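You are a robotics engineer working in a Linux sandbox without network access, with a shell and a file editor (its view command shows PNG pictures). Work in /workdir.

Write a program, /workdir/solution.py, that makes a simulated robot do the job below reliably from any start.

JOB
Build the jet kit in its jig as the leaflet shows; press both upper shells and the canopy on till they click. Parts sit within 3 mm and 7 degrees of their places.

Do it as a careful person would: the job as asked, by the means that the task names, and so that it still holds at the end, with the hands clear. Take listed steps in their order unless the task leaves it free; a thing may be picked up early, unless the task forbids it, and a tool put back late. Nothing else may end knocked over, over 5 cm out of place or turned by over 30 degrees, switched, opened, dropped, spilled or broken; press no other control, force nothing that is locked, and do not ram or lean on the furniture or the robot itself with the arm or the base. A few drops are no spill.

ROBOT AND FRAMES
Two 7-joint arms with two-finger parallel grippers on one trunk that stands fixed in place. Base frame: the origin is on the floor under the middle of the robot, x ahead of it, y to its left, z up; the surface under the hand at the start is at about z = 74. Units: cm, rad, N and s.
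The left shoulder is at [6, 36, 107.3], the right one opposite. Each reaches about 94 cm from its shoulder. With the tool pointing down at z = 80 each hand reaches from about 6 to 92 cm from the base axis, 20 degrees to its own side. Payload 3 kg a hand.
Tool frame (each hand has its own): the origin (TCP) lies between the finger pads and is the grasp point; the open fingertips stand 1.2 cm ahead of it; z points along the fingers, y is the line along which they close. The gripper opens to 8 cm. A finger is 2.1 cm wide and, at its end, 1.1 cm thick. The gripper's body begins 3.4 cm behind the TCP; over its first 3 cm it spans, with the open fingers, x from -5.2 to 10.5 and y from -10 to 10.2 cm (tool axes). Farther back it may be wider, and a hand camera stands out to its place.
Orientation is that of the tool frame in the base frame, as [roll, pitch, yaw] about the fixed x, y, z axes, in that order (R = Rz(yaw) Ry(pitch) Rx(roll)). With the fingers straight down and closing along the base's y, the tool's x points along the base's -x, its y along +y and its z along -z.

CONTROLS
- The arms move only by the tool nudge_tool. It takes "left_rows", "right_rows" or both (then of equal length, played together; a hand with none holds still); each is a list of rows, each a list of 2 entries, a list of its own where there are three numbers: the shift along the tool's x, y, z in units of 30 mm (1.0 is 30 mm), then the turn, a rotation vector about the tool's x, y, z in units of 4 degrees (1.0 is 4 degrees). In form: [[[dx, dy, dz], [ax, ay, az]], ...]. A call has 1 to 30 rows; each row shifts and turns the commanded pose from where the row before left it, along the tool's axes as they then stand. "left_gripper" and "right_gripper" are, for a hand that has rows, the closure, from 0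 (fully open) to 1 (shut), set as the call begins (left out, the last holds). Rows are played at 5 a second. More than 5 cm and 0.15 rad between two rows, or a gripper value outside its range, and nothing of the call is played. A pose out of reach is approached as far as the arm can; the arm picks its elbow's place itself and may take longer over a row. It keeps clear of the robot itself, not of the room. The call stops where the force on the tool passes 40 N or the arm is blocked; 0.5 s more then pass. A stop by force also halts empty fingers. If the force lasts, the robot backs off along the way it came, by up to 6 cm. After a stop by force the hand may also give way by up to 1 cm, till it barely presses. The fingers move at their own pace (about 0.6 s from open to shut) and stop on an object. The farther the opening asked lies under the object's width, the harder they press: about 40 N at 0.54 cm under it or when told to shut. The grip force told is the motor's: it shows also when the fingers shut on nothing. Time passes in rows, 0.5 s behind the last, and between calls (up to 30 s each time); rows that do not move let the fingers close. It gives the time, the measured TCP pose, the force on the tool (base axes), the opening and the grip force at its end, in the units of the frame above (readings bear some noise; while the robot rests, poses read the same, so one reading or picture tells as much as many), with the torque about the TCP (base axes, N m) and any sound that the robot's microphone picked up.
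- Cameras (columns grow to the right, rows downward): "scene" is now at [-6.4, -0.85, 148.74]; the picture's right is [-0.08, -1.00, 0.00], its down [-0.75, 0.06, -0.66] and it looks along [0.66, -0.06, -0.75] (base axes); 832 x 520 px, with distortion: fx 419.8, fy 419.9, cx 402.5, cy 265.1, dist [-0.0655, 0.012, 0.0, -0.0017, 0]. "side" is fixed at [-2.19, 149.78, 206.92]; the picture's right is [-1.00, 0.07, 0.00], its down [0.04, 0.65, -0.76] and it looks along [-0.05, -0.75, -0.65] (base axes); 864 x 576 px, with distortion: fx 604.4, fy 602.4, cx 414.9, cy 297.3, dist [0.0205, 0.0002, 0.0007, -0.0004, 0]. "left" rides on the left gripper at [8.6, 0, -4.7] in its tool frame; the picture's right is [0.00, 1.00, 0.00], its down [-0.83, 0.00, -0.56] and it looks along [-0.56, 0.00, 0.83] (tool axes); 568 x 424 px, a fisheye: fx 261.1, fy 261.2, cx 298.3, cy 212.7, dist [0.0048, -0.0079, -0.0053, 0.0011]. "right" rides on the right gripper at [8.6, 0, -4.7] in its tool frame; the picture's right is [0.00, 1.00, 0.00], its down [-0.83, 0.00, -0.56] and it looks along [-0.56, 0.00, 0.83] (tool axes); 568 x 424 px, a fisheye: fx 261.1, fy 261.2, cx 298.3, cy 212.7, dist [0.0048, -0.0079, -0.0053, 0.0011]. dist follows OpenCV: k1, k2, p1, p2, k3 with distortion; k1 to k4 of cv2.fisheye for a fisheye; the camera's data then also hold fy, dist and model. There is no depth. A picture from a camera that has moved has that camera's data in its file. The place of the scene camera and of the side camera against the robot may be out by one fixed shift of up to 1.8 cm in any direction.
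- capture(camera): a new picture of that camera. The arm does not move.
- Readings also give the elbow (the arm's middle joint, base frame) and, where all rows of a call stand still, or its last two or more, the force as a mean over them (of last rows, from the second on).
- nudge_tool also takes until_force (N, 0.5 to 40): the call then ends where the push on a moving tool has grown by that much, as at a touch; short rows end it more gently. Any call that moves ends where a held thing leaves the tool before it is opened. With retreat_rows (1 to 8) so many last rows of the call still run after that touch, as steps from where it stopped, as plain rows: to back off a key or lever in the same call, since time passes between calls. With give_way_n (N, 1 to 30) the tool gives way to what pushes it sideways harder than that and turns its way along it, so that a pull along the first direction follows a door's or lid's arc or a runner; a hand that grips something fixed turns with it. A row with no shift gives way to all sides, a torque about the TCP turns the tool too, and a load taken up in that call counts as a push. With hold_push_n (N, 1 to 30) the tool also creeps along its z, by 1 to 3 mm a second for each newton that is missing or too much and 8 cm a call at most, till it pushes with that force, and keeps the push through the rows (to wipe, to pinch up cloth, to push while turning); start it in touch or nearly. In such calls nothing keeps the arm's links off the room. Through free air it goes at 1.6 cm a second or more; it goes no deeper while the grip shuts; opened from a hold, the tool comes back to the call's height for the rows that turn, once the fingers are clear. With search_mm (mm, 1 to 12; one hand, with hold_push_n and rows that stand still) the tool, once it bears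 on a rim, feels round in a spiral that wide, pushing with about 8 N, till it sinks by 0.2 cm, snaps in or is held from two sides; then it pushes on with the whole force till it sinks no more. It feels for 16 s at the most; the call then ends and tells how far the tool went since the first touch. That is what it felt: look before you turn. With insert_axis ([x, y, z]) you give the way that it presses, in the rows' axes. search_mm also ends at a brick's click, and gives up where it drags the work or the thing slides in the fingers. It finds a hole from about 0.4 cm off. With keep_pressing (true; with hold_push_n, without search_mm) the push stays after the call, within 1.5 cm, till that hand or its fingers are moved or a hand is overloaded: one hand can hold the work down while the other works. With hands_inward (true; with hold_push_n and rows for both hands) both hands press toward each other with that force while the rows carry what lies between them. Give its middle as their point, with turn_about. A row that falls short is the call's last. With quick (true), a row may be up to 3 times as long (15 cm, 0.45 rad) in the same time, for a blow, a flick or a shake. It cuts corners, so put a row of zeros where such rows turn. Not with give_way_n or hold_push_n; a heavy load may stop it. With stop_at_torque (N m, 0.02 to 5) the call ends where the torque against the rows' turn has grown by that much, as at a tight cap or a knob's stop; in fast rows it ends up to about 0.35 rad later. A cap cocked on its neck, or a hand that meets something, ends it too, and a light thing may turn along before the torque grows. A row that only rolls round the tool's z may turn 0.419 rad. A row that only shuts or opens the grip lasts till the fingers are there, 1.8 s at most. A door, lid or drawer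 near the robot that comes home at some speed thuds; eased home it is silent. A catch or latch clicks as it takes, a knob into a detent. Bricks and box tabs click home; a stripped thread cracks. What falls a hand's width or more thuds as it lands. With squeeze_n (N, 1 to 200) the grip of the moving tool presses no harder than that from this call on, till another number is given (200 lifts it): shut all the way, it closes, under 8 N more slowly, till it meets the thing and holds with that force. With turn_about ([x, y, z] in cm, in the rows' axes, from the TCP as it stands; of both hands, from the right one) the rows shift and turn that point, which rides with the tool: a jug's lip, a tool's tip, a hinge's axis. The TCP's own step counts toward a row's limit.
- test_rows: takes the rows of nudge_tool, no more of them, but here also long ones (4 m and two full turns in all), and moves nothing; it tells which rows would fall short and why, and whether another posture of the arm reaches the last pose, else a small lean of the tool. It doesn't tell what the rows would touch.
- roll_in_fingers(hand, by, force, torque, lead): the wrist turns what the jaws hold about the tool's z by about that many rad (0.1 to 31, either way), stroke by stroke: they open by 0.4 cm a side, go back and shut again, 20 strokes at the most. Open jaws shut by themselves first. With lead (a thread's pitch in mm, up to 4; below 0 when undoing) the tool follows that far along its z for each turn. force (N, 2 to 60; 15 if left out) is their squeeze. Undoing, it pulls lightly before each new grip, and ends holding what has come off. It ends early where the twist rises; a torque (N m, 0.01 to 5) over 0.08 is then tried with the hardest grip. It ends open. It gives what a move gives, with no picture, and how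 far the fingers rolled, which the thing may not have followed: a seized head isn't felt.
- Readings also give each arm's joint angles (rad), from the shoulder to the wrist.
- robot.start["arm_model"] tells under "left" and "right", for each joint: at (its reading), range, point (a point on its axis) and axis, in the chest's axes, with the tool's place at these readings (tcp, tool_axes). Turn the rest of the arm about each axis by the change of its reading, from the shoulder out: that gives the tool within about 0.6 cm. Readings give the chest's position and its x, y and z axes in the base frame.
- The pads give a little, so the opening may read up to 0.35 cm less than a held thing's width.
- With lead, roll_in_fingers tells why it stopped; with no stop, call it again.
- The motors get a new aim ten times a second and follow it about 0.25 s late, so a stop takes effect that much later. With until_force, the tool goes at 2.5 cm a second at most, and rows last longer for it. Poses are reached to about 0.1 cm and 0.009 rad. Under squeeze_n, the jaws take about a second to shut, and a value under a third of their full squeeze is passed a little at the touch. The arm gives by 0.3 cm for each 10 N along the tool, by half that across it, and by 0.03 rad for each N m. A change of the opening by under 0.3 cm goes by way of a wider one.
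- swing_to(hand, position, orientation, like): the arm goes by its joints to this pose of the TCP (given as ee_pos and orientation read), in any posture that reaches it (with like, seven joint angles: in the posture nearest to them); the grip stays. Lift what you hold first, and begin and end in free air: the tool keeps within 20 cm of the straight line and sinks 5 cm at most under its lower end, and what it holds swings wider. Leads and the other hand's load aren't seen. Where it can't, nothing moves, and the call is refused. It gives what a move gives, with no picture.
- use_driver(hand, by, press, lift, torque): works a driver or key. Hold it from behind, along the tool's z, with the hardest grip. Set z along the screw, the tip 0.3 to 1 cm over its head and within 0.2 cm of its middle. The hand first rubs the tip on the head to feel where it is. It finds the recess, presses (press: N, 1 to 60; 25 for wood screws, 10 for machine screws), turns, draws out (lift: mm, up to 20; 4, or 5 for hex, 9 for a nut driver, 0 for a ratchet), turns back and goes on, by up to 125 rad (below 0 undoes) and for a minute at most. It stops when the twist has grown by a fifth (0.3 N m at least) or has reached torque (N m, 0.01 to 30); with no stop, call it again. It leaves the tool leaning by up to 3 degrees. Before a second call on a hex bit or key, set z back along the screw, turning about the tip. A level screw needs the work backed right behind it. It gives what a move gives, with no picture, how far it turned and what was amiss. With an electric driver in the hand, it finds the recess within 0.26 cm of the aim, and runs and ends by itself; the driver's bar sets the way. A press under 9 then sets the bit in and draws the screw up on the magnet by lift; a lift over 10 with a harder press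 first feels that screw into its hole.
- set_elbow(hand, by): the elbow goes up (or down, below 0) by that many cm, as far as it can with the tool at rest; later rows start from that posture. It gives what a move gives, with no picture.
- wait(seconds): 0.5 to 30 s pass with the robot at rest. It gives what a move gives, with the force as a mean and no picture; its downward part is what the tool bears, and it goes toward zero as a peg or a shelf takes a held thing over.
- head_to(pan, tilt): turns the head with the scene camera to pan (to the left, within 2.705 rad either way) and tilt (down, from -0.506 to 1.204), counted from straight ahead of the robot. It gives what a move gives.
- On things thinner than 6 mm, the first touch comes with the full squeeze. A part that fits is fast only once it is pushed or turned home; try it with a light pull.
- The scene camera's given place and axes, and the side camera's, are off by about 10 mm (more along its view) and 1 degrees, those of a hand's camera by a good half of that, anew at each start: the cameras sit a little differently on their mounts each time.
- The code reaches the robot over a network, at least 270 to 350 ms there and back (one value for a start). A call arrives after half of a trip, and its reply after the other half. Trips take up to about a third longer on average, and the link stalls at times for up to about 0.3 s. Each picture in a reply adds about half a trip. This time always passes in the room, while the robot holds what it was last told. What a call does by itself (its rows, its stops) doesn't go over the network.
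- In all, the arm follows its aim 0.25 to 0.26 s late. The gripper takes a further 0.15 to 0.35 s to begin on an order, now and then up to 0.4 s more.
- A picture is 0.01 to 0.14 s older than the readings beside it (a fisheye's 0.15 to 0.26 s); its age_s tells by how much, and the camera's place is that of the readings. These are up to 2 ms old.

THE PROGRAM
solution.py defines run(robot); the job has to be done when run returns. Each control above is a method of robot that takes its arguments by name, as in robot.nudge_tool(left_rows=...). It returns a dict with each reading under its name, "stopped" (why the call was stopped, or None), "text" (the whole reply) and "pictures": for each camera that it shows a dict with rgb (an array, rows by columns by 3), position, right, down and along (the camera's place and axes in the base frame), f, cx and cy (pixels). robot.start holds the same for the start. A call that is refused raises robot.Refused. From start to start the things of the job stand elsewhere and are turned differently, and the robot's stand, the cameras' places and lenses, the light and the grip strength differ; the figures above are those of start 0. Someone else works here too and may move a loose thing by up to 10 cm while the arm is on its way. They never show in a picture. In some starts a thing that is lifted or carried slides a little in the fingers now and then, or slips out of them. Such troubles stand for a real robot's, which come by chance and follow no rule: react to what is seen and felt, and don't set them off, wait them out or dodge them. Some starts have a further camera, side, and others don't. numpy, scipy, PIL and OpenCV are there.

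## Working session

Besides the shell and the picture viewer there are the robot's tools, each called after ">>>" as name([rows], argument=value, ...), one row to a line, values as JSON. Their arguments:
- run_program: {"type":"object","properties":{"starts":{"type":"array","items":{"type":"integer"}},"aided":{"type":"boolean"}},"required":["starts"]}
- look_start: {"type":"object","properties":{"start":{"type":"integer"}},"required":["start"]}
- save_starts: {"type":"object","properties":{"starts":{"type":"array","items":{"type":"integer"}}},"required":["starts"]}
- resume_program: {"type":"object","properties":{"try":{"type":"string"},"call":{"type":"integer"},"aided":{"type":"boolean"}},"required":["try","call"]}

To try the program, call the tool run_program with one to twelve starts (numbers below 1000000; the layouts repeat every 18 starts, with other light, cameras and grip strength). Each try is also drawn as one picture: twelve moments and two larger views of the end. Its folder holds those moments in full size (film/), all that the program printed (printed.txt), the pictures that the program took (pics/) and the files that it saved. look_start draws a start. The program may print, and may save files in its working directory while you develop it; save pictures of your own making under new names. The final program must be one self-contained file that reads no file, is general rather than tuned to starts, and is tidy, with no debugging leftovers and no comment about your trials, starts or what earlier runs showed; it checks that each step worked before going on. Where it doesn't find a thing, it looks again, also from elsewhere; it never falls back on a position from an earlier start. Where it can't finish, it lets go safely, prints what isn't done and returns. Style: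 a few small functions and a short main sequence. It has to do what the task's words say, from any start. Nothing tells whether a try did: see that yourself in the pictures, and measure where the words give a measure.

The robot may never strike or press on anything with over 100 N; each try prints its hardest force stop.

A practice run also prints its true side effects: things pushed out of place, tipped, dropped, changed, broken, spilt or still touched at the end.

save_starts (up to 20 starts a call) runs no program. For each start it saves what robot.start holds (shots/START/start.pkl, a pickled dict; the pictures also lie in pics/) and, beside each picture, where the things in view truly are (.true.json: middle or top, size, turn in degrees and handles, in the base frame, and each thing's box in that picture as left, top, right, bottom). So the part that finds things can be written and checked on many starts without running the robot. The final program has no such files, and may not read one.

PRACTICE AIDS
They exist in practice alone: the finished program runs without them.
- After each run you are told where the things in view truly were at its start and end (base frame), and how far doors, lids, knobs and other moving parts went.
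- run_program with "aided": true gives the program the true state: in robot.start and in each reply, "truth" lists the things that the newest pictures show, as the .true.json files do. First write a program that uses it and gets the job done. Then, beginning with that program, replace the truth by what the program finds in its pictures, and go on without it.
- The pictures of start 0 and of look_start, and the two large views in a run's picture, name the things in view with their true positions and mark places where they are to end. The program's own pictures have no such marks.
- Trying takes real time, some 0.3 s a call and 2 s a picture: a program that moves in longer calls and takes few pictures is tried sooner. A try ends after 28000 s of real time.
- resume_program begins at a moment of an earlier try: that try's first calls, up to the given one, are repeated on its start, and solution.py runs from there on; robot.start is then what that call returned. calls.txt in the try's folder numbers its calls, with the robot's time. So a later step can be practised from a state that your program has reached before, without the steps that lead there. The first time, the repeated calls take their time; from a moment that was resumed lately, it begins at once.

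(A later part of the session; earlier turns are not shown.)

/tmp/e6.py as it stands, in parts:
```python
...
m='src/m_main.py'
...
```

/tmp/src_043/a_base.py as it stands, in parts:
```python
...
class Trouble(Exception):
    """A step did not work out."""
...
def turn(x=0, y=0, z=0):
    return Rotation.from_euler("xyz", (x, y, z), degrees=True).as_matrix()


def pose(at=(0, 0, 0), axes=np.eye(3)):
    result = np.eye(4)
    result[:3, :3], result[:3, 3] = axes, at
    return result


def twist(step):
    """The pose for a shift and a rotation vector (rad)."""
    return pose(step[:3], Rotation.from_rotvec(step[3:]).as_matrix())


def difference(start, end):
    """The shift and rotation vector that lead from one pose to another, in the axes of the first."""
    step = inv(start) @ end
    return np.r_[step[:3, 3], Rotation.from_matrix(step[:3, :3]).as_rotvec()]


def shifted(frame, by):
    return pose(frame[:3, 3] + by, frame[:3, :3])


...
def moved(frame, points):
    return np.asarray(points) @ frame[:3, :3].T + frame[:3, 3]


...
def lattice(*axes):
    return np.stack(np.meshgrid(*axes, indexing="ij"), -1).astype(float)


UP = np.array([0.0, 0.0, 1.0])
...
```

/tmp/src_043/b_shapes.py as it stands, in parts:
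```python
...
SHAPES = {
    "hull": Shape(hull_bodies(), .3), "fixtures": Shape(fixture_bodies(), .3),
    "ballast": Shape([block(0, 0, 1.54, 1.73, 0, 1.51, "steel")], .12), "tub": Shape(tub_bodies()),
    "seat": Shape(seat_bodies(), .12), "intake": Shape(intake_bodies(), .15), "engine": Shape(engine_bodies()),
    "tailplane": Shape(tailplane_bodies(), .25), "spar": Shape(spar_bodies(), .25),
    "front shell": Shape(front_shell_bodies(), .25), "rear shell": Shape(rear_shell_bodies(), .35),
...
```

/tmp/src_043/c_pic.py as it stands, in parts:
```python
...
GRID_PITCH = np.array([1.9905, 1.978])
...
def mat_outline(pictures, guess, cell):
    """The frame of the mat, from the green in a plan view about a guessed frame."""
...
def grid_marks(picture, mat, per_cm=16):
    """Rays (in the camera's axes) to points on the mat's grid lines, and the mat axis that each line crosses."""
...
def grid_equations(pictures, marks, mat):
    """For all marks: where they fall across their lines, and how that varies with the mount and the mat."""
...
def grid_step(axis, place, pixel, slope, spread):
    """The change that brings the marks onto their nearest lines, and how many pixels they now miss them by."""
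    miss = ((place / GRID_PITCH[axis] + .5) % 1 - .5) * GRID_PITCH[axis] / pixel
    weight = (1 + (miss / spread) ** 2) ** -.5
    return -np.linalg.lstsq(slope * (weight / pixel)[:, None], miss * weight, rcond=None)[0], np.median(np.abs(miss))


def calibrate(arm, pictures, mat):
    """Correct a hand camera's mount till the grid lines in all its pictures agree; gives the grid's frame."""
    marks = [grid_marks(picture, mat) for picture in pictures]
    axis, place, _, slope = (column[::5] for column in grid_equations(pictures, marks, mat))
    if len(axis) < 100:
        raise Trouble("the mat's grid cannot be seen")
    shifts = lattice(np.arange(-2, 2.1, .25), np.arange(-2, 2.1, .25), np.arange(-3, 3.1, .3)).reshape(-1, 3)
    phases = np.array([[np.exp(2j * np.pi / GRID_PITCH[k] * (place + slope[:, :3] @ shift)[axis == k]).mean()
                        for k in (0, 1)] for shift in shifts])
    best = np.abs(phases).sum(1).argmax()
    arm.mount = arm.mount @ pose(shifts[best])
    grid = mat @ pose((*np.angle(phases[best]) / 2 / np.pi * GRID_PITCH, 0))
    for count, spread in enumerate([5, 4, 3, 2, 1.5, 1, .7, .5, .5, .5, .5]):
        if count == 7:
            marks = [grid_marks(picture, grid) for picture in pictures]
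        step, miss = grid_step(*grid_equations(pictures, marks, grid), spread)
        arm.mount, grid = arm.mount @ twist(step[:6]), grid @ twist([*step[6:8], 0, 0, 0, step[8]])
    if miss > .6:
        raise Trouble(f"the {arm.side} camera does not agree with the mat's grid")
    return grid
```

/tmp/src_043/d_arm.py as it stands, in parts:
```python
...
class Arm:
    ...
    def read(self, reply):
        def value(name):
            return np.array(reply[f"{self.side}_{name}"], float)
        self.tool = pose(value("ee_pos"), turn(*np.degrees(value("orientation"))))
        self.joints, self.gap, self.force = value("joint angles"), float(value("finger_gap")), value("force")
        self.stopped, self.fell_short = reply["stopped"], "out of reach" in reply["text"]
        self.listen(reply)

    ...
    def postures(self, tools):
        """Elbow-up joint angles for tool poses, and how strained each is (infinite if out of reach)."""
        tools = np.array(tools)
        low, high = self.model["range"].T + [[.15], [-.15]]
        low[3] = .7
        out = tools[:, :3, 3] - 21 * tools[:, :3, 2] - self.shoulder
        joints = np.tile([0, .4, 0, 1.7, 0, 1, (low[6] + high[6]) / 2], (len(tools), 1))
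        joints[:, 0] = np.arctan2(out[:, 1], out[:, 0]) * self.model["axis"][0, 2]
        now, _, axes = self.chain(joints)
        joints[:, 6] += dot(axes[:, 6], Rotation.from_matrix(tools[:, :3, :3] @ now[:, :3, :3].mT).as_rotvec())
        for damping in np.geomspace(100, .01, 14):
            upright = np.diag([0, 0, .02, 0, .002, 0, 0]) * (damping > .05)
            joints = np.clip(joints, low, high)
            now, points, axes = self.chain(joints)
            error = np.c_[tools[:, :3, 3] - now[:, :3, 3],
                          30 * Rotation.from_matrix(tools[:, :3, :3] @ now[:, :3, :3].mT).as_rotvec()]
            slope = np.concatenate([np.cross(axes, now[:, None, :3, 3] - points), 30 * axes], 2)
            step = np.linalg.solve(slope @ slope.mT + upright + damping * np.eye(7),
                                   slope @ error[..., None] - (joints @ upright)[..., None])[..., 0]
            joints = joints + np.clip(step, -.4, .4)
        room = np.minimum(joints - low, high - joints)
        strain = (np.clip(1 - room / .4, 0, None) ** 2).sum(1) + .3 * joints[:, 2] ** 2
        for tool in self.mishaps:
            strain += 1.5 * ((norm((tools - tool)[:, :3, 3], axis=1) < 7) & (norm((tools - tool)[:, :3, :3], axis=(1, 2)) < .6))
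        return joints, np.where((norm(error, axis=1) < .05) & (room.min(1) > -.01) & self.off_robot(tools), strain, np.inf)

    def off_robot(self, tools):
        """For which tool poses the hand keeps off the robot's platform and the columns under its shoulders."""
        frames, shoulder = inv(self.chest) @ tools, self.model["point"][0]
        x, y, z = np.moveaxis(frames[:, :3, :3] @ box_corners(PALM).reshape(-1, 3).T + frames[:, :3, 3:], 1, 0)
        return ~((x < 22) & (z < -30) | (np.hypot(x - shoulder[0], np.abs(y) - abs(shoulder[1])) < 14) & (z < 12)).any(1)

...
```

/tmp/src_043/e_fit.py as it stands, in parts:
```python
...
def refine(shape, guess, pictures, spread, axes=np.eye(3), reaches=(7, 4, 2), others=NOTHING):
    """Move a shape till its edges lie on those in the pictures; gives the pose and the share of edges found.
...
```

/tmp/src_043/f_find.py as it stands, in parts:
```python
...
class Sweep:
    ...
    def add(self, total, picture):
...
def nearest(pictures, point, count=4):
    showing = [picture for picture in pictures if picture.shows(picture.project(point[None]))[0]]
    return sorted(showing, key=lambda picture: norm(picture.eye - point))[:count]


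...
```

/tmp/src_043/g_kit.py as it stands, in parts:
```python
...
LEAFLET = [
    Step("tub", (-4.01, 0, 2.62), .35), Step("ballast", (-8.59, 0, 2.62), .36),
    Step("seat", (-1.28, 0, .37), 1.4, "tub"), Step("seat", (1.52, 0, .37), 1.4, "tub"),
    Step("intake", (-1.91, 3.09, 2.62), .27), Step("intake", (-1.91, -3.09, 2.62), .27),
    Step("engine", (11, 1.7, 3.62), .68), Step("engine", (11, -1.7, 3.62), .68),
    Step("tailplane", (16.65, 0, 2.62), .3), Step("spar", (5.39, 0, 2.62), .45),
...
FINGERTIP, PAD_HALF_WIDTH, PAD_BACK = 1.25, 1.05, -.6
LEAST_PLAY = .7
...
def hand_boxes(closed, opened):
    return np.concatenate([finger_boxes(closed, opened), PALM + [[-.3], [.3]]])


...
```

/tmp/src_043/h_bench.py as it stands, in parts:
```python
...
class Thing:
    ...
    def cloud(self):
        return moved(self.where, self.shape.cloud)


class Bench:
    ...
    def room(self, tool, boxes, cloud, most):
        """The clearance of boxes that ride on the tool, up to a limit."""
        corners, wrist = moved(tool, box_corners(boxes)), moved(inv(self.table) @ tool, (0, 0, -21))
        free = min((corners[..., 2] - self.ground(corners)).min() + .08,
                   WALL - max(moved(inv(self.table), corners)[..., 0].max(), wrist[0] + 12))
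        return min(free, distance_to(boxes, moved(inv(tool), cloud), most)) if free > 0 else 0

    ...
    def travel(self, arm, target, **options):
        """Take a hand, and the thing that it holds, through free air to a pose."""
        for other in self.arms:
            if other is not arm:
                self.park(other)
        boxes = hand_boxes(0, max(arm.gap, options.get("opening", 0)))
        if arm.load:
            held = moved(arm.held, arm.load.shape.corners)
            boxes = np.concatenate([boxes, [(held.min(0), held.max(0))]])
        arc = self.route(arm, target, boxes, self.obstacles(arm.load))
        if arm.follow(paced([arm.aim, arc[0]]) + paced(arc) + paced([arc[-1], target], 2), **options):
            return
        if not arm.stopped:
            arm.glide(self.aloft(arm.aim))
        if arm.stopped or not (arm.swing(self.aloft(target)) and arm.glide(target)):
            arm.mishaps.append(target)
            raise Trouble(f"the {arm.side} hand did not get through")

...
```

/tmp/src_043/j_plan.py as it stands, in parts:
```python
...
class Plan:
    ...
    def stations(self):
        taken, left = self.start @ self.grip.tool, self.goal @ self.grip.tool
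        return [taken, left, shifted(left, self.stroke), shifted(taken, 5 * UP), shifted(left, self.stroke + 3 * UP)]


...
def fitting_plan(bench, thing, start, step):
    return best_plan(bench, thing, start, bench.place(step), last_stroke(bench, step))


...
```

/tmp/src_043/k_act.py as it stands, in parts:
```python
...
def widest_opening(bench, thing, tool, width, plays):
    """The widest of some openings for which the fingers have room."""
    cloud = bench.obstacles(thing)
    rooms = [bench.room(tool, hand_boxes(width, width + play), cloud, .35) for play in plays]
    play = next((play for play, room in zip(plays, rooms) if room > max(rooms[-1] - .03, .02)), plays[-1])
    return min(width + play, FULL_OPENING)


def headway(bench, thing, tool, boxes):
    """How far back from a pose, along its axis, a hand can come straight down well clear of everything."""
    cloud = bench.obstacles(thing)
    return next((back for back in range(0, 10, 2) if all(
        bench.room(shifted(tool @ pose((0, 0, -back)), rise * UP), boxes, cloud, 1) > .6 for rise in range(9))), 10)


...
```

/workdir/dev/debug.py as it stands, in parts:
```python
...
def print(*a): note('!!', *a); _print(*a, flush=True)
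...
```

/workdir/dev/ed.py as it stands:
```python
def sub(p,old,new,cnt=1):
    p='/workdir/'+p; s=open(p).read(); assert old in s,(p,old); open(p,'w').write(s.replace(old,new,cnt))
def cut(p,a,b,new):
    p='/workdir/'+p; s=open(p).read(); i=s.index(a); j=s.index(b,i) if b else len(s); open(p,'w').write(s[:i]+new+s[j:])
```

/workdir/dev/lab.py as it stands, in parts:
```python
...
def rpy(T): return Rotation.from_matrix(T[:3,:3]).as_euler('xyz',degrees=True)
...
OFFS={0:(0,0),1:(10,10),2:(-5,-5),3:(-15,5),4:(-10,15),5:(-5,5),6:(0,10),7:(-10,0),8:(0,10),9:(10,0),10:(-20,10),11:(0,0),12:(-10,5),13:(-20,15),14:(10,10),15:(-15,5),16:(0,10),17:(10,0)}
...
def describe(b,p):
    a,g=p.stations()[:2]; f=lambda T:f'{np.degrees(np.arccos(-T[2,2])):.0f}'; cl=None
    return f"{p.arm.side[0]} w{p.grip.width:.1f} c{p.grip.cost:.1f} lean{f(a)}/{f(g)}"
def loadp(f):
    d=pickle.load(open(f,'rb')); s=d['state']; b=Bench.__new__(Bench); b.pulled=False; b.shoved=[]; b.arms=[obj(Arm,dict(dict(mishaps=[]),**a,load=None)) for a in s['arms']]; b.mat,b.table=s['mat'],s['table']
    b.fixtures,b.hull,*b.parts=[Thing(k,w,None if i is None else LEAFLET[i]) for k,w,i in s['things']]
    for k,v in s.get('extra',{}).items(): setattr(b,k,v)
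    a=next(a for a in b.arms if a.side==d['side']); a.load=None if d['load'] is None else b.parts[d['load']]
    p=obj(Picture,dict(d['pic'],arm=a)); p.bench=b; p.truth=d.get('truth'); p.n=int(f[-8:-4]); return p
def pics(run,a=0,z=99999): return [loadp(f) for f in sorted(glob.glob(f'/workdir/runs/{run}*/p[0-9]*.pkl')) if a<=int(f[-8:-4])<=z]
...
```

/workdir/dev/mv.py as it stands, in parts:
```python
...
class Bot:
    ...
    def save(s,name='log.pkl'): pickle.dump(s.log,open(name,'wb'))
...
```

```bash
cd /workdir && cat > /tmp/t2.py <<'E'
exec(open('/workdir/dev/lab.py').read())
P=pics('043_start171',0,24)
arm=P[0].arm; mat=P[0].bench.mat
for p in P: p.arm=arm
print(mat[:3,3],rpy(mat))
def cal(arm,pictures,mat):
    marks = [grid_marks(picture, mat) for picture in pictures]
    print([len(m[1]) for m in marks])
    axis, place, _, slope = (column[::5] for column in grid_equations(pictures, marks, mat))
    shifts = lattice(np.arange(-2, 2.1, .25), np.arange(-2, 2.1, .25), np.arange(-3, 3.1, .3)).reshape(-1, 3)
    phases = np.array([[np.exp(2j * np.pi / GRID_PITCH[k] * (place + slope[:, :3] @ shift)[axis == k]).mean()
                        for k in (0, 1)] for shift in shifts])
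    best = np.abs(phases).sum(1).argmax()
    print(shifts[best],np.abs(phases[best]))
    arm.mount = arm.mount @ pose(shifts[best])
    grid = mat @ pose((*np.angle(phases[best]) / 2 / np.pi * GRID_PITCH, 0))
    for count, spread in enumerate([5, 4, 3, 2, 1.5, 1, .7, .5, .5, .5, .5]):
        if count == 7:
            marks = [grid_marks(picture, grid) for picture in pictures]
        step, miss = grid_step(*grid_equations(pictures, marks, grid), spread)
        arm.mount, grid = arm.mount @ twist(step[:6]), grid @ twist([*step[6:8], 0, 0, 0, step[8]])
        print(count,round(miss,2),difference(arm.given_mount,arm.mount)*[1,1,1,57,57,57],difference(mat,grid)*[1,1,1,57,57,57])
arm.mount=arm.given_mount
cal(arm,P,mat)
arm.mount=arm.given_mount
cal(arm,P,pose((75.5,0,75),turn(z=-90)))
from PIL import Image
Image.fromarray(np.vstack([np.hstack([p.rgb for p in P[i:i+3]]) for i in (0,3,6)])).save('/workdir/v/a.png')
E
OMP_NUM_THREADS=1 python3 /tmp/t2.py
```

```text
[73.86  1.69 75.  ] [  0.     0.   -87.21]
[99, 262, 405, 461, 581, 198, 126, 365, 434]
[-1.75  0.25  0.9 ] [0.22 0.22]
0 3.57 [-1.72  0.4   1.    0.33  0.21 -0.59] [-0.05  0.07  0.    0.    0.   -0.67]
1 2.58 [-1.7   0.48  1.1   0.48  0.44 -0.91] [-0.08 -0.06  0.    0.    0.   -1.3 ]
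2 1.88 [-1.63  0.43  1.15  0.35  0.42 -1.06] [-0.09 -0.12  0.    0.    0.   -1.6 ]
3 1.68 [-1.57  0.32  1.18  0.15  0.37 -1.13] [-0.11 -0.11  0.    0.    0.   -1.7 ]
4 1.6 [-1.52  0.26  1.2   0.04  0.3  -1.22] [-0.13 -0.08  0.    0.    0.   -1.69]
5 1.51 [-1.46  0.26  1.2   0.04  0.19 -1.32] [-0.15 -0.05  0.    0.    0.   -1.64]
6 1.42 [-1.42  0.28  1.19  0.09  0.11 -1.39] [-0.16 -0.02  0.    0.    0.   -1.59]
7 1.32 [-1.38  0.31  1.19  0.16  0.05 -1.43] [-0.17  0.    0.    0.    0.   -1.55]
8 1.29 [-1.36  0.34  1.2   0.21  0.02 -1.46] [-0.17  0.01  0.    0.    0.   -1.54]
9 1.28 [-1.34  0.36  1.2   0.24 -0.   -1.48] [-0.18  0.02  0.    0.    0.   -1.53]
10 1.27 [-1.33  0.37  1.21  0.26 -0.01 -1.51] [-0.18  0.03  0.    0.    0.   -1.54]
[95, 279, 415, 449, 577, 219, 129, 393, 426]
[-0.25 -0.5   1.2 ] [0.56 0.89]
0 0.74 [-0.26 -0.59  1.1  -0.19  0.13 -0.37] [-0.96  0.94  0.    0.    0.    0.02]
1 0.29 [-0.24 -0.61  1.09 -0.25  0.13 -0.42] [-0.96  0.94  0.    0.    0.    0.01]
2 0.24 [-0.23 -0.62  1.09 -0.29  0.12 -0.43] [-0.97  0.95  0.    0.    0.    0.01]
3 0.22 [-0.22 -0.63  1.1  -0.32  0.1  -0.43] [-0.97  0.95  0.    0.    0.    0.  ]
4 0.21 [-0.22 -0.64  1.1  -0.33  0.09 -0.44] [-0.97  0.95  0.    0.    0.   -0.  ]
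5 0.21 [-0.22 -0.64  1.1  -0.33  0.09 -0.44] [-0.97  0.95  0.    0.    0.   -0.  ]
6 0.21 [-0.22 -0.64  1.1  -0.34  0.09 -0.44] [-0.97  0.95  0.    0.    0.   -0.  ]
7 0.21 [-0.22 -0.64  1.1  -0.34  0.09 -0.44] [-0.97  0.95  0.    0.    0.   -0.01]
8 0.21 [-0.22 -0.64  1.1  -0.34  0.09 -0.44] [-0.97  0.95  0.    0.    0.   -0.01]
9 0.21 [-0.22 -0.64  1.1  -0.34  0.09 -0.44] [-0.97  0.95  0.    0.    0.   -0.01]
10 0.21 [-0.22 -0.64  1.1  -0.34  0.09 -0.44] [-0.97  0.95  0.    0.    0.   -0.01]
```

View /workdir/runs/043_start171/pics/007_scene.png

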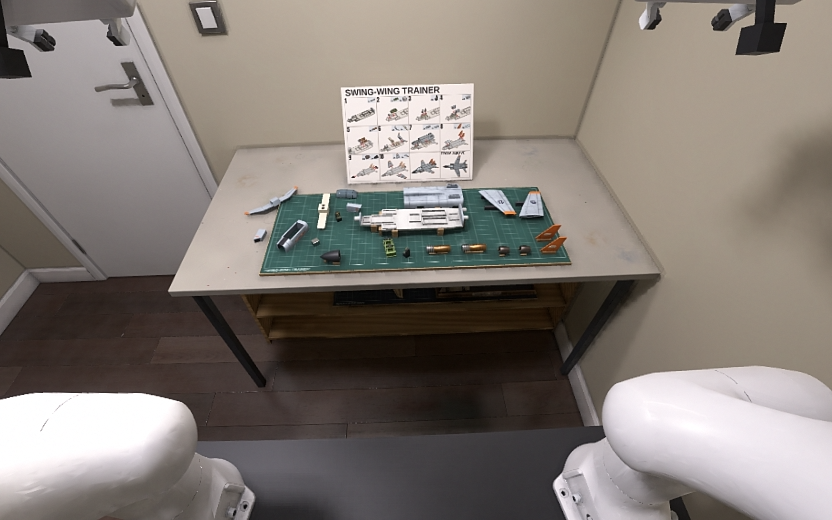

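```bash
cd /workdir && sed -n '/^30[2-6] /p' runs/043_start168/replies.txt | cut -c1-330; cat > /tmp/t3.py <<'E'
exec(open('/workdir/dev/lab.py').read())
P=pics('043_start168',302,314)
b=P[-1].bench
for a in b.arms: a.mishaps=[]
t=next(t for t in b.parts if t.kind=='intake' and not t.step)
w=inv(b.mat)@t.where
print(w[:3,3],rpy(w))
step=LEAFLET[5]
plan=fitting_plan(b,t,t.where,step); print(describe(b,plan))
arm=plan.arm; tool=plan.start@plan.grip.tool; width=plan.grip.width
opening = widest_opening(b, t, tool, width, (2, 1.5, 1.1, LEAST_PLAY))
depth = FINGERTIP - moved(inv(tool), t.cloud[norm(t.cloud - tool[:3, 3], axis=1) < 4])[:, 2].min() + .5
further = headway(b, t, tool @ pose((0, 0, -depth - 1.5)), hand_boxes(opening, opening))
print(depth,further,tool)
for back in (0,2,4,6,8,10):
    J,s=arm.postures([shifted(tool@pose((0,0,-back)),h*UP) for h in (0,5,10,20)]); print(back,s,J[:,3])
print(arm.postures(plan.stations()))
E
OMP_NUM_THREADS=1 python3 /tmp/t3.py
```

```text
302 595.4 nudge l 12 {} [59.82, 25.99, 108.57] [-0.5, 0.17, 0.74] [0.0, 0.02, 0.02] 8.02 | 
303 597.8 swing l 0 {} [42.02, 36.03, 137.31] [-0.5, 0.0, 0.5] [0.0, -0.02, 0.0] 8.02 | 
304 604.8 nudge r 30 {'right_gripper': 0.19} [59.93, 11.48, 86.07] [0.3, 0.4, 0.2] [-0.04, 0.05, -0.02] 6.46 | 
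305 606.1 nudge r 5 {'right_gripper': 0.19} [58.56, 12.36, 84.44] [-0.2, 0.4, 0.3] [-0.01, 0.0, -0.01] 6.46 | right hand out of reach, approached as far as the arm can: row 2 (row 2: the arm is stretched; short by 2.3 cm and 0.122 rad)
306 607.3 nudge r 5 {} [58.48, 12.32, 89.68] [0.8, -0.4, 0.3] [-0.02, 0.04, -0.07] 6.46 | right hand out of reach, approached as far as the arm can: row 2 (row 2: the arm is stretched; short by 1.1 cm and 0.0 rad)
[  0.26 -12.36   0.74] [-88.84   0.01  58.13]
r w4.5 c2.9 lean29/60
1.3098269207045234 2 [[ 0.46  0.85 -0.25 54.1 ]
 [ 0.74 -0.53 -0.41 12.17]
 [-0.48 -0.   -0.88 76.87]
 [ 0.    0.    0.    1.  ]]
0 [0.67 0.53 0.54 1.03] [0.86 0.92 0.92 0.78]
2 [1.2  0.95 1.02  inf] [0.74 0.79 0.77 0.54]
4 [inf inf inf inf] [0.58 0.6  0.57 0.36]
6 [inf inf inf inf] [0.48 0.46 0.43 0.3 ]
8 [inf inf inf inf] [0.53 0.37 0.3  0.3 ]
10 [inf inf inf inf] [0.56 0.42 0.3  0.3 ]
(array([[ 0.82,  1.21, -0.02,  0.86, -0.08,  1.56, -3.32],
       [ 1.59,  1.25, -1.03,  1.71, -0.89,  0.06, -0.95],
       [ 1.59,  1.21, -1.03,  1.72, -0.92,  0.07, -0.95],
       [ 0.83,  1.11, -0.02,  0.92, -0.08,  1.6 , -3.33],
       [ 1.58,  1.11, -1.01,  1.75, -0.99,  0.1 , -0.96]]), array([0.67, 0.35, 0.32, 0.53, 0.31]))
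```

```bash
cd /workdir && cat > /tmp/e2.py <<'E'
exec(open('/workdir/dev/ed.py').read())
sub('src/j_plan.py','''        return [taken, left, shifted(left, self.stroke), shifted(taken, 5 * UP), shifted(left, self.stroke + 3 * UP)]
''','''        return [taken, left, shifted(left, self.stroke), shifted(left, self.stroke + 3 * UP),
                shifted(taken, 5 * UP), taken @ pose((0, 0, -4))]
''')
sub('src/d_arm.py','''        """Elbow-up joint angles for tool poses, and how strained each is (infinite if out of reach)."""''',
'''        """Elbow-up joint angles for tool poses, and how strained each is; infinite if out of reach or tried in vain too often."""''')
sub('src/d_arm.py','''        strain = (np.clip(1 - room / .4, 0, None) ** 2).sum(1) + .3 * joints[:, 2] ** 2
        for tool in self.mishaps:
            strain += 1.5 * ((norm((tools - tool)[:, :3, 3], axis=1) < 7) & (norm((tools - tool)[:, :3, :3], axis=(1, 2)) < .6))
        return joints, np.where((norm(error, axis=1) < .05) & (room.min(1) > -.01) & self.off_robot(tools), strain, np.inf)
''','''        mishaps = sum((norm((tools - tool)[:, :3, 3], axis=1) < 7) & (norm((tools - tool)[:, :3, :3], axis=(1, 2)) < .6)
                      for tool in self.mishaps)
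        strain = (np.clip(1 - room / .4, 0, None) ** 2).sum(1) + .3 * joints[:, 2] ** 2 + 1.5 * mishaps
        possible = (norm(error, axis=1) < .05) & (room.min(1) > -.01) & self.off_robot(tools) & (mishaps < 8)
        return joints, np.where(possible, strain, np.inf)
''')
sub('src/h_bench.py','arm.mishaps.append(target)','arm.mishaps += [target] * 3')
cut('src/c_pic.py','def calibrate(arm','    for count, spread in enumerate([5','''def rough_grid(pictures, marks, mat):
    """The shift of the camera, and the frame for the grid, with which the marks fall most evenly on lines."""
    axis, place, _, slope = (column[::3] for column in grid_equations(pictures, marks, mat))
    if len(axis) < 160:
        raise Trouble("the mat's grid cannot be seen")
    spans = [np.arange(-2.5, 2.6, .25), np.arange(-2.5, 2.6, .25), np.arange(-3.6, 3.7, .3), np.radians(np.arange(-6, 6.1, .75))]
    waves, phases = 2j * np.pi / GRID_PITCH[axis], []
    for own in (axis == 0, axis == 1):
        x, y, z, yaw = (np.exp(np.outer(span, (waves * rate)[own])) for span, rate in zip(spans, slope.T[[0, 1, 2, 8]]))
        phases.append(np.einsum("xm,ym,zm,am->xyza", x, y, z, yaw * np.exp(waves * place)[own] / own.sum()))
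    best = np.unravel_index(np.abs(phases).sum(0).argmax(), phases[0].shape)
    *shift, yaw = (span[index] for span, index in zip(spans, best))
    offset = np.angle([phase[best] for phase in phases]) / 2 / np.pi * GRID_PITCH
    return shift, mat @ twist([0, 0, 0, 0, 0, yaw]) @ pose((*offset, 0))


def calibrate(arm, pictures, mat):
    """Correct a hand camera's mount till the grid lines in all its pictures agree; gives the grid's frame."""
    marks = [grid_marks(picture, mat) for picture in pictures]
    shift, grid = rough_grid(pictures, marks, mat)
    arm.mount = arm.mount @ pose(shift)
''')
E
cat dev/ed.py; python3 /tmp/e2.py; sed -n '/^def rough_grid/,$p' src/c_pic.py
cat > /tmp/t4.py <<'E'
exec(open('/workdir/dev/lab.py').read())
rng=np.random.default_rng(int(sys.argv[1]))
runs=sorted(glob.glob('/workdir/runs/04[03]_start*')+glob.glob('/workdir/runs/035_start*'))[int(sys.argv[1])::2]
for r in runs:
    n=int(r.split('start')[1]); fs=sorted(glob.glob(r+'/p[0-9]*.pkl'))[:18]
    P=[loadp(f) for f in fs]; mat=P[0].bench.mat
    dx,dy=OFFS[n%18]; true=pose((65.5+dx,dy,75),turn(z=-90))
    out=f"{n} glimpse {difference(true,mat)[[0,1,5]]*[1,1,57]}"
    for side in ('left','right'):
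        Q=[p for p in P if p.arm.side==side][:9]
        if not Q: continue
        arm=Q[0].arm
        for p in Q: p.arm=arm
        res=[]
        for k in range(3):
            arm.mount=arm.given_mount
            g=mat if k==0 else true@pose((*rng.uniform(-4,4,2),0),turn(z=float(rng.choice([-5,5,-3.5,3.5]))))
            t0=time.time()
            try: grid=calibrate(arm,Q,g); res.append(np.r_[difference(arm.given_mount,arm.mount)*[1,1,1,57,57,57],difference(true,grid)[5]*57])
            except Trouble as e: res.append(np.full(7,99.))
        out+=f" | {side[0]} {res[0][[0,1,2,6]]} spread {np.ptp(res,axis=0).max():.2f} t{time.time()-t0:.1f}"
    print(out,flush=True)
E
for i in 0 1; do OMP_NUM_THREADS=1 python3 /tmp/t4.py $i > /tmp/t4_$i.txt 2>&1 & done; wait; cat /tmp/t4_?.txt
```

```text
def sub(p,old,new,cnt=1):
    p='/workdir/'+p; s=open(p).read(); assert old in s,(p,old); open(p,'w').write(s.replace(old,new,cnt))
def cut(p,a,b,new):
    p='/workdir/'+p; s=open(p).read(); i=s.index(a); j=s.index(b,i) if b else len(s); open(p,'w').write(s[:i]+new+s[j:])
def rough_grid(pictures, marks, mat):
    """The shift of the camera, and the frame for the grid, with which the marks fall most evenly on lines."""
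    axis, place, _, slope = (column[::3] for column in grid_equations(pictures, marks, mat))
    if len(axis) < 160:
        raise Trouble("the mat's grid cannot be seen")
    spans = [np.arange(-2.5, 2.6, .25), np.arange(-2.5, 2.6, .25), np.arange(-3.6, 3.7, .3), np.radians(np.arange(-6, 6.1, .75))]
    waves, phases = 2j * np.pi / GRID_PITCH[axis], []
    for own in (axis == 0, axis == 1):
        x, y, z, yaw = (np.exp(np.outer(span, (waves * rate)[own])) for span, rate in zip(spans, slope.T[[0, 1, 2, 8]]))
        phases.append(np.einsum("xm,ym,zm,am->xyza", x, y, z, yaw * np.exp(waves * place)[own] / own.sum()))
    best = np.unravel_index(np.abs(phases).sum(0).argmax(), phases[0].shape)
    *shift, yaw = (span[index] for span, index in zip(spans, best))
    offset = np.angle([phase[best] for phase in phases]) / 2 / np.pi * GRID_PITCH
    return shift, mat @ twist([0, 0, 0, 0, 0, yaw]) @ pose((*offset, 0))


def calibrate(arm, pictures, mat):
    """Correct a hand camera's mount till the grid lines in all its pictures agree; gives the grid's frame."""
    marks = [grid_marks(picture, mat) for picture in pictures]
    shift, grid = rough_grid(pictures, marks, mat)
    arm.mount = arm.mount @ pose(shift)
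    for count, spread in enumerate([5, 4, 3, 2, 1.5, 1, .7, .5, .5, .5, .5]):
        if count == 7:
            marks = [grid_marks(picture, grid) for picture in pictures]
        step, miss = grid_step(*grid_equations(pictures, marks, grid), spread)
        arm.mount, grid = arm.mount @ twist(step[:6]), grid @ twist([*step[6:8], 0, 0, 0, step[8]])
    if miss > .6:
        raise Trouble(f"the {arm.side} camera does not agree with the mat's grid")
    return grid
100 glimpse [-1.6  -1.28 -0.76] | l [0.12 0.59 0.07 0.  ] spread 0.01 t2.1 | r [-0.15 -0.25 -0.86 -0.01] spread 0.00 t2.7
104 glimpse [-0.78 -1.71  0.53] | l [ 0.   -0.37  0.01 -0.  ] spread 0.00 t2.5 | r [-0.56  0.29 -1.17 -0.  ] spread 0.00 t3.2
92 glimpse [ 0.8 -1.5  0. ] | l [-0.05 -0.17 -1.25  0.02] spread 0.00 t2.1 | r [-0.07 -0.04 -0.36  0.04] spread 0.00 t2.1
95 glimpse [ 0.85 -1.04  0.97] | l [-0.33 -0.14  0.82  0.05] spread 0.00 t2.8 | r [ 0.66  0.64 -1.15  0.03] spread 0.00 t2.1
141 glimpse [-0.89 -3.33 -0.62] | l [-0.41  0.09 -0.85  0.  ] spread 0.00 t2.3 | r [ 0.11  0.02 -0.14  0.02] spread 0.00 t1.9
143 glimpse [-1.6 -1.9  0. ] | l [ 0.58  0.   -0.58  0.  ] spread 0.01 t2.7 | r [0.33 0.58 0.71 0.02] spread 0.00 t2.1
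145 glimpse [-0.  -1.5  0. ] | l [ 0.18 -0.22 -1.02  0.03] spread 0.00 t2.1 | r [-0.17  0.06 -1.15  0.02] spread 0.00 t1.9
147 glimpse [1.2 0.5 0. ] | l [-0.02  0.57  0.66  0.04] spread 0.00 t1.7 | r [-0.02  0.3  -0.47  0.02] spread 0.00 t4.0
167 glimpse [ 0.6 -2.7  0. ] | l [-0.45  0.04 -0.55  0.02] spread 0.00 t2.0 | r [ 0.66  0.25 -0.61  0.03] spread 0.00 t1.9
169 glimpse [ 1.82 -1.79  0.93] | l [ 0.56  0.76 -0.07 -0.03] spread 0.00 t2.0 | r [-0.19 -0.05  0.11  0.  ] spread 0.00 t2.0
171 glimpse [-1.69 -1.64  2.78] | l [-0.22 -0.64  1.1  -0.01] spread 0.00 t1.8
173 glimpse [-0.16 -3.8  -0.59] | l [-0.18 -0.11 -0.86  0.03] spread 0.00 t2.5 | r [ 0.16 -0.17  1.35  0.02] spread 0.00 t2.1
103 glimpse [ 1.  -0.1  0. ] | l [ 0.56 -0.32 -0.54 -0.02] spread 0.00 t2.3 | r [ 0.24  0.15 -0.64 -0.  ] spread 0.00 t2.4
91 glimpse [ 2.53 -2.92  0.68] | l [0.28 0.1  0.31 0.07] spread 0.00 t2.5 | r [ 0.3  -0.66 -0.75  0.01] spread 0.00 t2.7
94 glimpse [-0.71 -0.33 -1.08] | l [-0.31  0.65  0.65 -0.03] spread 0.00 t2.5 | r [ 0.03 -0.16  0.15  0.02] spread 0.00 t2.8
99 glimpse [-2.8 -2.9  0. ] | l [ 0.29  0.23 -0.67  0.03] spread 0.00 t2.0 | r [0.16 0.56 0.81 0.03] spread 0.00 t3.3
142 glimpse [ 0.63  0.42 -0.45] | l [-0.18  0.5   0.01  0.03] spread 0.00 t2.2 | r [-0.17  0.18  0.06  0.03] spread 0.00 t1.9
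144 glimpse [ 0.4 -1.5  0. ] | l [ 0.09  0.21 -1.64 -0.02] spread 0.00 t2.8 | r [-0.69 -0.07 -0.6   0.02] spread 0.00 t2.1
146 glimpse [-0.85 -0.35  1.  ] | l [ 0.2   0.66 -0.16 -0.  ] spread 0.00 t1.8 | r [ 0.16 -0.03 -0.42  0.02] spread 0.00 t1.9
148 glimpse [ 0.6 -0.1  0. ] | l [ 0.92 -0.69  0.25  0.06] spread 0.00 t2.3 | r [-0.21  0.39 -0.26  0.03] spread 0.00 t1.9
168 glimpse [-1.  -3.5  0. ] | l [-0.26  0.27  0.64 -0.  ] spread 0.00 t1.8 | r [-0.36  0.11  0.33  0.01] spread 0.00 t1.7
170 glimpse [-0.79 -1.29 -0.4 ] | l [ 0.28 -0.03  0.42  0.03] spread 0.00 t2.0 | r [ 0.44  0.43 -0.49 -0.  ] spread 0.00 t1.9
172 glimpse [-0.53 -1.46  1.2 ] | l [ 0.27 -0.2   0.43 -0.03] spread 0.00 t1.8 | r [ 0.64 -0.05 -0.45 -0.02] spread 0.00 t2.1
175 glimpse [1.06 0.5  1.21] | l [-0.4  -0.57 -0.15  0.02] spread 0.00 t2.3 | r [ 0.25 -0.38 -0.66  0.01] spread 0.00 t1.8
```

```bash
cd /workdir && for r in runs/0[234]*; do [ -f $r/replies.txt ] && echo -n "$(grep -c head_ $r/replies.txt) "; done; echo; cat > /tmp/t5.py <<'E'
exec(open('/workdir/dev/lab.py').read())
runs=sorted(glob.glob('/workdir/runs/0[234]*_start*'))[int(sys.argv[1])::2]
seen=set()
for r in runs:
    n=int(r.split('start')[1]); fs=sorted(glob.glob(r+'/p[0-9]*.pkl'))[:19]
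    if len(fs)<19 or int(fs[0][-8:-4])>10 or n in seen: continue
    seen.add(n)
    try: P=[loadp(f) for f in fs]
    except Exception as e: continue
    mat=P[0].bench.mat; A={a.side:a for a in P[-1].bench.arms}
    P=[p for p in P if np.allclose(p.bench.mat,mat)]
    for p in P: p.arm=A[p.arm.side]
    dx,dy=OFFS[n%18]; true=pose((65.5+dx,dy,75),turn(z=-90))
    rough=mat_outline(P,mat,.3)
    sup=[refine(SHAPES["hull"], true@pose((x,y,0)), nearest(P, true[:3, 3], 6), (.2, .2, .02, .1, .1, 1))[1] for x,y in ((0,0),(2,0),(-2,0),(0,2),(0,-2))]
    print(n,len(P),'glimpse',difference(true,mat)[[0,1,5]]*[1,1,57],'rough',None if rough is None else difference(true,rough)[[0,1,5]]*[1,1,57],np.array(sup),flush=True)
E
for i in 0 1; do OMP_NUM_THREADS=1 python3 /tmp/t5.py $i > /tmp/t5_$i.txt 2>&1 & done; wait; cat /tmp/t5_?.txt
```

```text
0 0 0 0 0 1 1 1 1 1 1 1 1 1 1 1 1 1 1 1 1 1 1 1 1 1 1 1 1 1 1 1 1 1 1 1 1 0 1 1 1 1 1 1 1 1 1 1 1 1 1 1 1 1 1 1 1 1 1 1 1 1 1 1 1 1 1 1 1 1 1 1 1 1 3 1 1 1 
36 18 glimpse [-2.4  -1.39 -1.3 ] rough [-0.04 -0.06 -0.01] [0.55 0.27 0.29 0.19 0.19]
39 18 glimpse [ 0.5  -0.43  0.38] rough [ 0.02 -0.05  0.05] [0.56 0.29 0.3  0.19 0.2 ]
54 18 glimpse [-2.57 -0.49 -1.73] rough [-0.08 -0.04 -0.05] [0.49 0.24 0.25 0.16 0.16]
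57 18 glimpse [-1.4  2.3  0. ] rough [0.05 0.1  0.  ] [0.45 0.22 0.23 0.16 0.16]
61 18 glimpse [-1.8 -3.3  0. ] rough [-0.05  0.05  0.  ] [0.61 0.31 0.33 0.2  0.21]
64 18 glimpse [1.2 0.1 0. ] rough [-0.05  0.    0.  ] [0.64 0.33 0.34 0.22 0.22]
73 18 glimpse [-0.8  0.1  0. ] rough [-0.1  0.   0. ] [0.59 0.3  0.3  0.21 0.22]
76 18 glimpse [1.8 1.5 0. ] rough [-0.05  0.05  0.  ] [0.67 0.33 0.35 0.26 0.24]
82 18 glimpse [ 0.6  -2.79  0.48] rough [-0.12  0.01 -0.09] [0.62 0.33 0.34 0.22 0.21]
89 18 glimpse [-4.   -4.33 -0.53] rough [-0.01 -0.    0.  ] [0.58 0.3  0.3  0.19 0.2 ]
74 18 glimpse [-1.86  1.97 -0.55] rough [-0.02  0.    0.  ] [0.63 0.32 0.33 0.23 0.23]
81 18 glimpse [-2.4 -1.7  0. ] rough [ 0.1  -0.15  0.  ] [0.63 0.33 0.34 0.21 0.23]
83 18 glimpse [-1.19  2.12  0.46] rough [0.01 0.04 0.06] [0.68 0.36 0.37 0.26 0.25]
86 18 glimpse [-1.72 -2.22  1.42] rough [-0.07  0.    0.03] [0.5  0.25 0.27 0.18 0.18]
103 18 glimpse [ 1.  -0.1  0. ] rough [ 0.05 -0.05  0.  ] [0.62 0.3  0.32 0.2  0.21]
91 18 glimpse [ 2.53 -2.92  0.68] rough [-0.16 -0.05  0.16] [0.58 0.29 0.31 0.19 0.2 ]
94 18 glimpse [-0.71 -0.33 -1.08] rough [ 0.01 -0.    0.08] [0.65 0.34 0.36 0.23 0.24]
99 18 glimpse [-2.8 -2.9  0. ] rough [-0.   -0.15  0.  ] [0.66 0.33 0.34 0.22 0.23]
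110 18 glimpse [-0.22 -0.96  0.38] rough [-0.01 -0.06  0.08] [0.69 0.36 0.38 0.23 0.25]
113 18 glimpse [ 0.92 -4.62 -0.62] rough [-0.1  -0.03 -0.05] [0.61 0.32 0.32 0.21 0.2 ]
116 18 glimpse [ 1.  -1.9  0. ] rough [ 0.05 -0.05  0.  ] [0.54 0.28 0.28 0.17 0.18]
123 18 glimpse [-0.6  0.7  0. ] rough [-0.2  -0.15  0.  ] [0.6  0.31 0.32 0.22 0.22]
0 18 glimpse [ 0.  -2.3  0. ] rough [-0.05 -0.15  0.  ] [0.54 0.27 0.29 0.18 0.19]
15 18 glimpse [ 0.2  -1.79 -0.84] rough [-0.02 -0.02  0.09] [0.55 0.28 0.3  0.2  0.18]
7 18 glimpse [ 0.52 -1.51  0.89] rough [-0.04 -0.05  0.06] [0.68 0.35 0.37 0.24 0.24]
129 18 glimpse [ 1.54 -0.24 -0.76] rough [-0.02 -0.06 -0.1 ] [0.62 0.31 0.33 0.21 0.22]
134 18 glimpse [-0.2  -1.58 -0.78] rough [-0.03  0.01  0.01] [0.61 0.32 0.32 0.19 0.21]
136 18 glimpse [ 1.09 -0.12 -0.58] rough [ 0.02 -0.04 -0.11] [0.61 0.31 0.32 0.21 0.21]
140 18 glimpse [-1.8 -1.3  0. ] rough [-0.05 -0.05  0.  ] [0.54 0.28 0.28 0.2  0.19]
142 18 glimpse [ 0.63  0.42 -0.45] rough [-0.09 -0.03  0.05] [0.62 0.31 0.33 0.21 0.21]
144 18 glimpse [ 0.4 -1.5  0. ] rough [-0.1   0.05  0.  ] [0.61 0.3  0.33 0.2  0.21]
146 18 glimpse [-0.85 -0.35  1.  ] rough [-0.09 -0.04 -0.01] [0.61 0.31 0.33 0.21 0.21]
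148 18 glimpse [ 0.6 -0.1  0. ] rough [-0.05 -0.05  0.  ] [0.63 0.31 0.34 0.22 0.22]
3 18 glimpse [-1.2 -0.5  0. ] rough [-0.05  0.    0.  ] [0.61 0.31 0.33 0.21 0.22]
150 18 glimpse [1.36 2.05 1.52] rough [-0.05 -0.05  0.04] [0.64 0.33 0.33 0.23 0.22]
152 18 glimpse [-0.61  0.87  1.28] rough [0.04 0.01 0.08] [0.68 0.36 0.36 0.25 0.25]
154 18 glimpse [0.15 1.01 0.49] rough [-0.04  0.05  0.09] [0.61 0.31 0.32 0.22 0.22]
156 18 glimpse [-2.63 -0.11  1.16] rough [-0.03 -0.02  0.08] [0.66 0.34 0.36 0.24 0.24]
167 18 glimpse [ 0.6 -2.7  0. ] rough [-0.05  0.05  0.  ] [0.6  0.32 0.33 0.19 0.21]
169 18 glimpse [ 1.82 -1.79  0.93] rough [-0.1  -0.09 -0.23] [0.55 0.28 0.3  0.19 0.18]
171 19 glimpse [-1.69 -1.64  2.78] rough [ 0.54  0.11 -0.39] [0.3  0.23 0.22 0.23 0.2 ]
173 18 glimpse [-0.16 -3.8  -0.59] rough [-0.06 -0.01 -0.01] [0.53 0.26 0.27 0.17 0.17]
0 18 glimpse [ 0.  -2.3  0. ] rough [-0.05 -0.15  0.  ] [0.54 0.27 0.29 0.18 0.19]
37 18 glimpse [-0.78 -2.88 -0.74] rough [-0.05 -0.14  0.03] [0.62 0.32 0.33 0.22 0.21]
43 18 glimpse [-1.51 -3.5  -0.6 ] rough [ 0.   -0.09 -0.04] [0.63 0.32 0.33 0.22 0.22]
55 18 glimpse [ 1.86  0.81 -0.48] rough [ 0.16  0.12 -0.48] [0.63 0.32 0.32 0.24 0.22]
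60 18 glimpse [-1.4 -0.5  0. ] rough [ 0.05 -0.15  0.  ] [0.62 0.32 0.33 0.2  0.2 ]
63 18 glimpse [0.25 0.45 0.43] rough [-0.06 -0.1  -0.06] [0.63 0.32 0.34 0.22 0.22]
71 18 glimpse [ 2.  -2.7  0. ] rough [0.   0.05 0.  ] [0.61 0.31 0.32 0.19 0.2 ]
72 18 glimpse [-2.58  1.63  1.23] rough [-0.01 -0.02  0.02] [0.62 0.31 0.33 0.23 0.22]
75 18 glimpse [-2.2  -1.58 -0.63] rough [-0.06 -0.04  0.01] [0.63 0.32 0.33 0.21 0.22]
81 18 glimpse [-2.2 -1.5  0. ] rough [0.   0.05 0.  ] [0.62 0.33 0.34 0.22 0.23]
85 18 glimpse [ 1.31 -1.85 -0.66] rough [-0.03 -0.01  0.02] [0.66 0.32 0.36 0.21 0.22]
73 18 glimpse [-0.8  0.1  0. ] rough [-0.1  0.   0. ] [0.58 0.3  0.31 0.21 0.22]
77 18 glimpse [-0.6 -4.3  0. ] rough [-0.05 -0.05  0.  ] [0.64 0.33 0.33 0.23 0.22]
82 18 glimpse [ 0.6 -2.5  0. ] rough [-0.2  -0.05  0.  ] [0.6  0.32 0.33 0.21 0.21]
100 18 glimpse [-1.6  -1.28 -0.76] rough [-0.08 -0.01 -0.06] [0.58 0.3  0.31 0.19 0.2 ]
104 18 glimpse [-0.78 -1.71  0.53] rough [-0.06  0.07 -0.06] [0.63 0.32 0.34 0.21 0.22]
92 18 glimpse [ 0.8 -1.5  0. ] rough [-0.15  0.05  0.  ] [0.61 0.31 0.33 0.2  0.21]
95 18 glimpse [ 0.85 -1.04  0.97] rough [-0.06 -0.07  0.02] [0.67 0.35 0.36 0.24 0.23]
108 18 glimpse [ 0.2 -0.5  0. ] rough [0. 0. 0.] [0.51 0.26 0.27 0.17 0.18]
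111 18 glimpse [-0.6 -1.1  0. ] rough [-0.2  0.   0. ] [0.6  0.31 0.33 0.2  0.21]
114 18 glimpse [-1.2  0.3  0. ] rough [-0.5 -0.1  0. ] [0.55 0.28 0.29 0.19 0.19]
119 18 glimpse [-0.2 -2.5  0. ] rough [0.05 0.1  0.  ] [0.58 0.29 0.31 0.19 0.2 ]
12 18 glimpse [-1.  -2.5  0. ] rough [ 0.   -0.05  0.  ] [0.66 0.34 0.35 0.22 0.23]
6 18 glimpse [-1.4 -0.1  0. ] rough [-0.1  -0.05  0.  ] [0.65 0.32 0.34 0.21 0.21]
127 18 glimpse [ 0.53 -1.84  0.57] rough [ 0.47 -0.29  0.57] [0.64 0.33 0.35 0.23 0.23]
132 18 glimpse [ 0.44 -1.    0.46] rough [-0.05 -0.1   0.07] [0.58 0.3  0.32 0.2  0.2 ]
135 18 glimpse [1.33 1.25 1.73] rough [-0.06 -0.11  0.1 ] [0.67 0.34 0.35 0.25 0.24]
139 18 glimpse [-0.78 -1.4   1.23] rough [-0.07 -0.05 -0.06] [0.6  0.3  0.32 0.2  0.2 ]
141 18 glimpse [-0.89 -3.33 -0.62] rough [ 0.03 -0.04  0.01] [0.57 0.3  0.3  0.19 0.2 ]
143 18 glimpse [-1.6 -1.9  0. ] rough [-0.15 -0.05  0.  ] [0.56 0.28 0.3  0.19 0.19]
145 18 glimpse [-0.  -1.5  0. ] rough [-0.05  0.05  0.  ] [0.62 0.31 0.34 0.21 0.22]
147 18 glimpse [1.2 0.5 0. ] rough [-0.05 -0.05  0.  ] [0.5  0.26 0.27 0.17 0.17]
151 18 glimpse [0.4 2.1 0. ] rough [ 0.05 -0.1   0.  ] [0.68 0.35 0.36 0.26 0.25]
153 18 glimpse [3.73 1.09 0.66] rough [-0.01 -0.08  0.11] [0.63 0.31 0.31 0.22 0.21]
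155 18 glimpse [ 2.  -1.1  0. ] rough [-0.15 -0.15  0.  ] [0.66 0.33 0.36 0.21 0.21]
157 18 glimpse [ 0.6 -0.5  0. ] rough [-0.05  0.    0.  ] [0.67 0.34 0.36 0.23 0.24]
168 18 glimpse [-1.  -3.5  0. ] rough [0. 0. 0.] [0.64 0.33 0.33 0.22 0.23]
170 18 glimpse [-0.79 -1.29 -0.4 ] rough [-0.04 -0.09  0.02] [0.5  0.25 0.27 0.16 0.17]
172 18 glimpse [-0.53 -1.46  1.2 ] rough [-0.04 -0.03  0.03] [0.6  0.31 0.33 0.22 0.22]
175 18 glimpse [1.06 0.5  1.21] rough [ 0.01 -0.04  0.1 ] [0.61 0.31 0.32 0.22 0.21]
```

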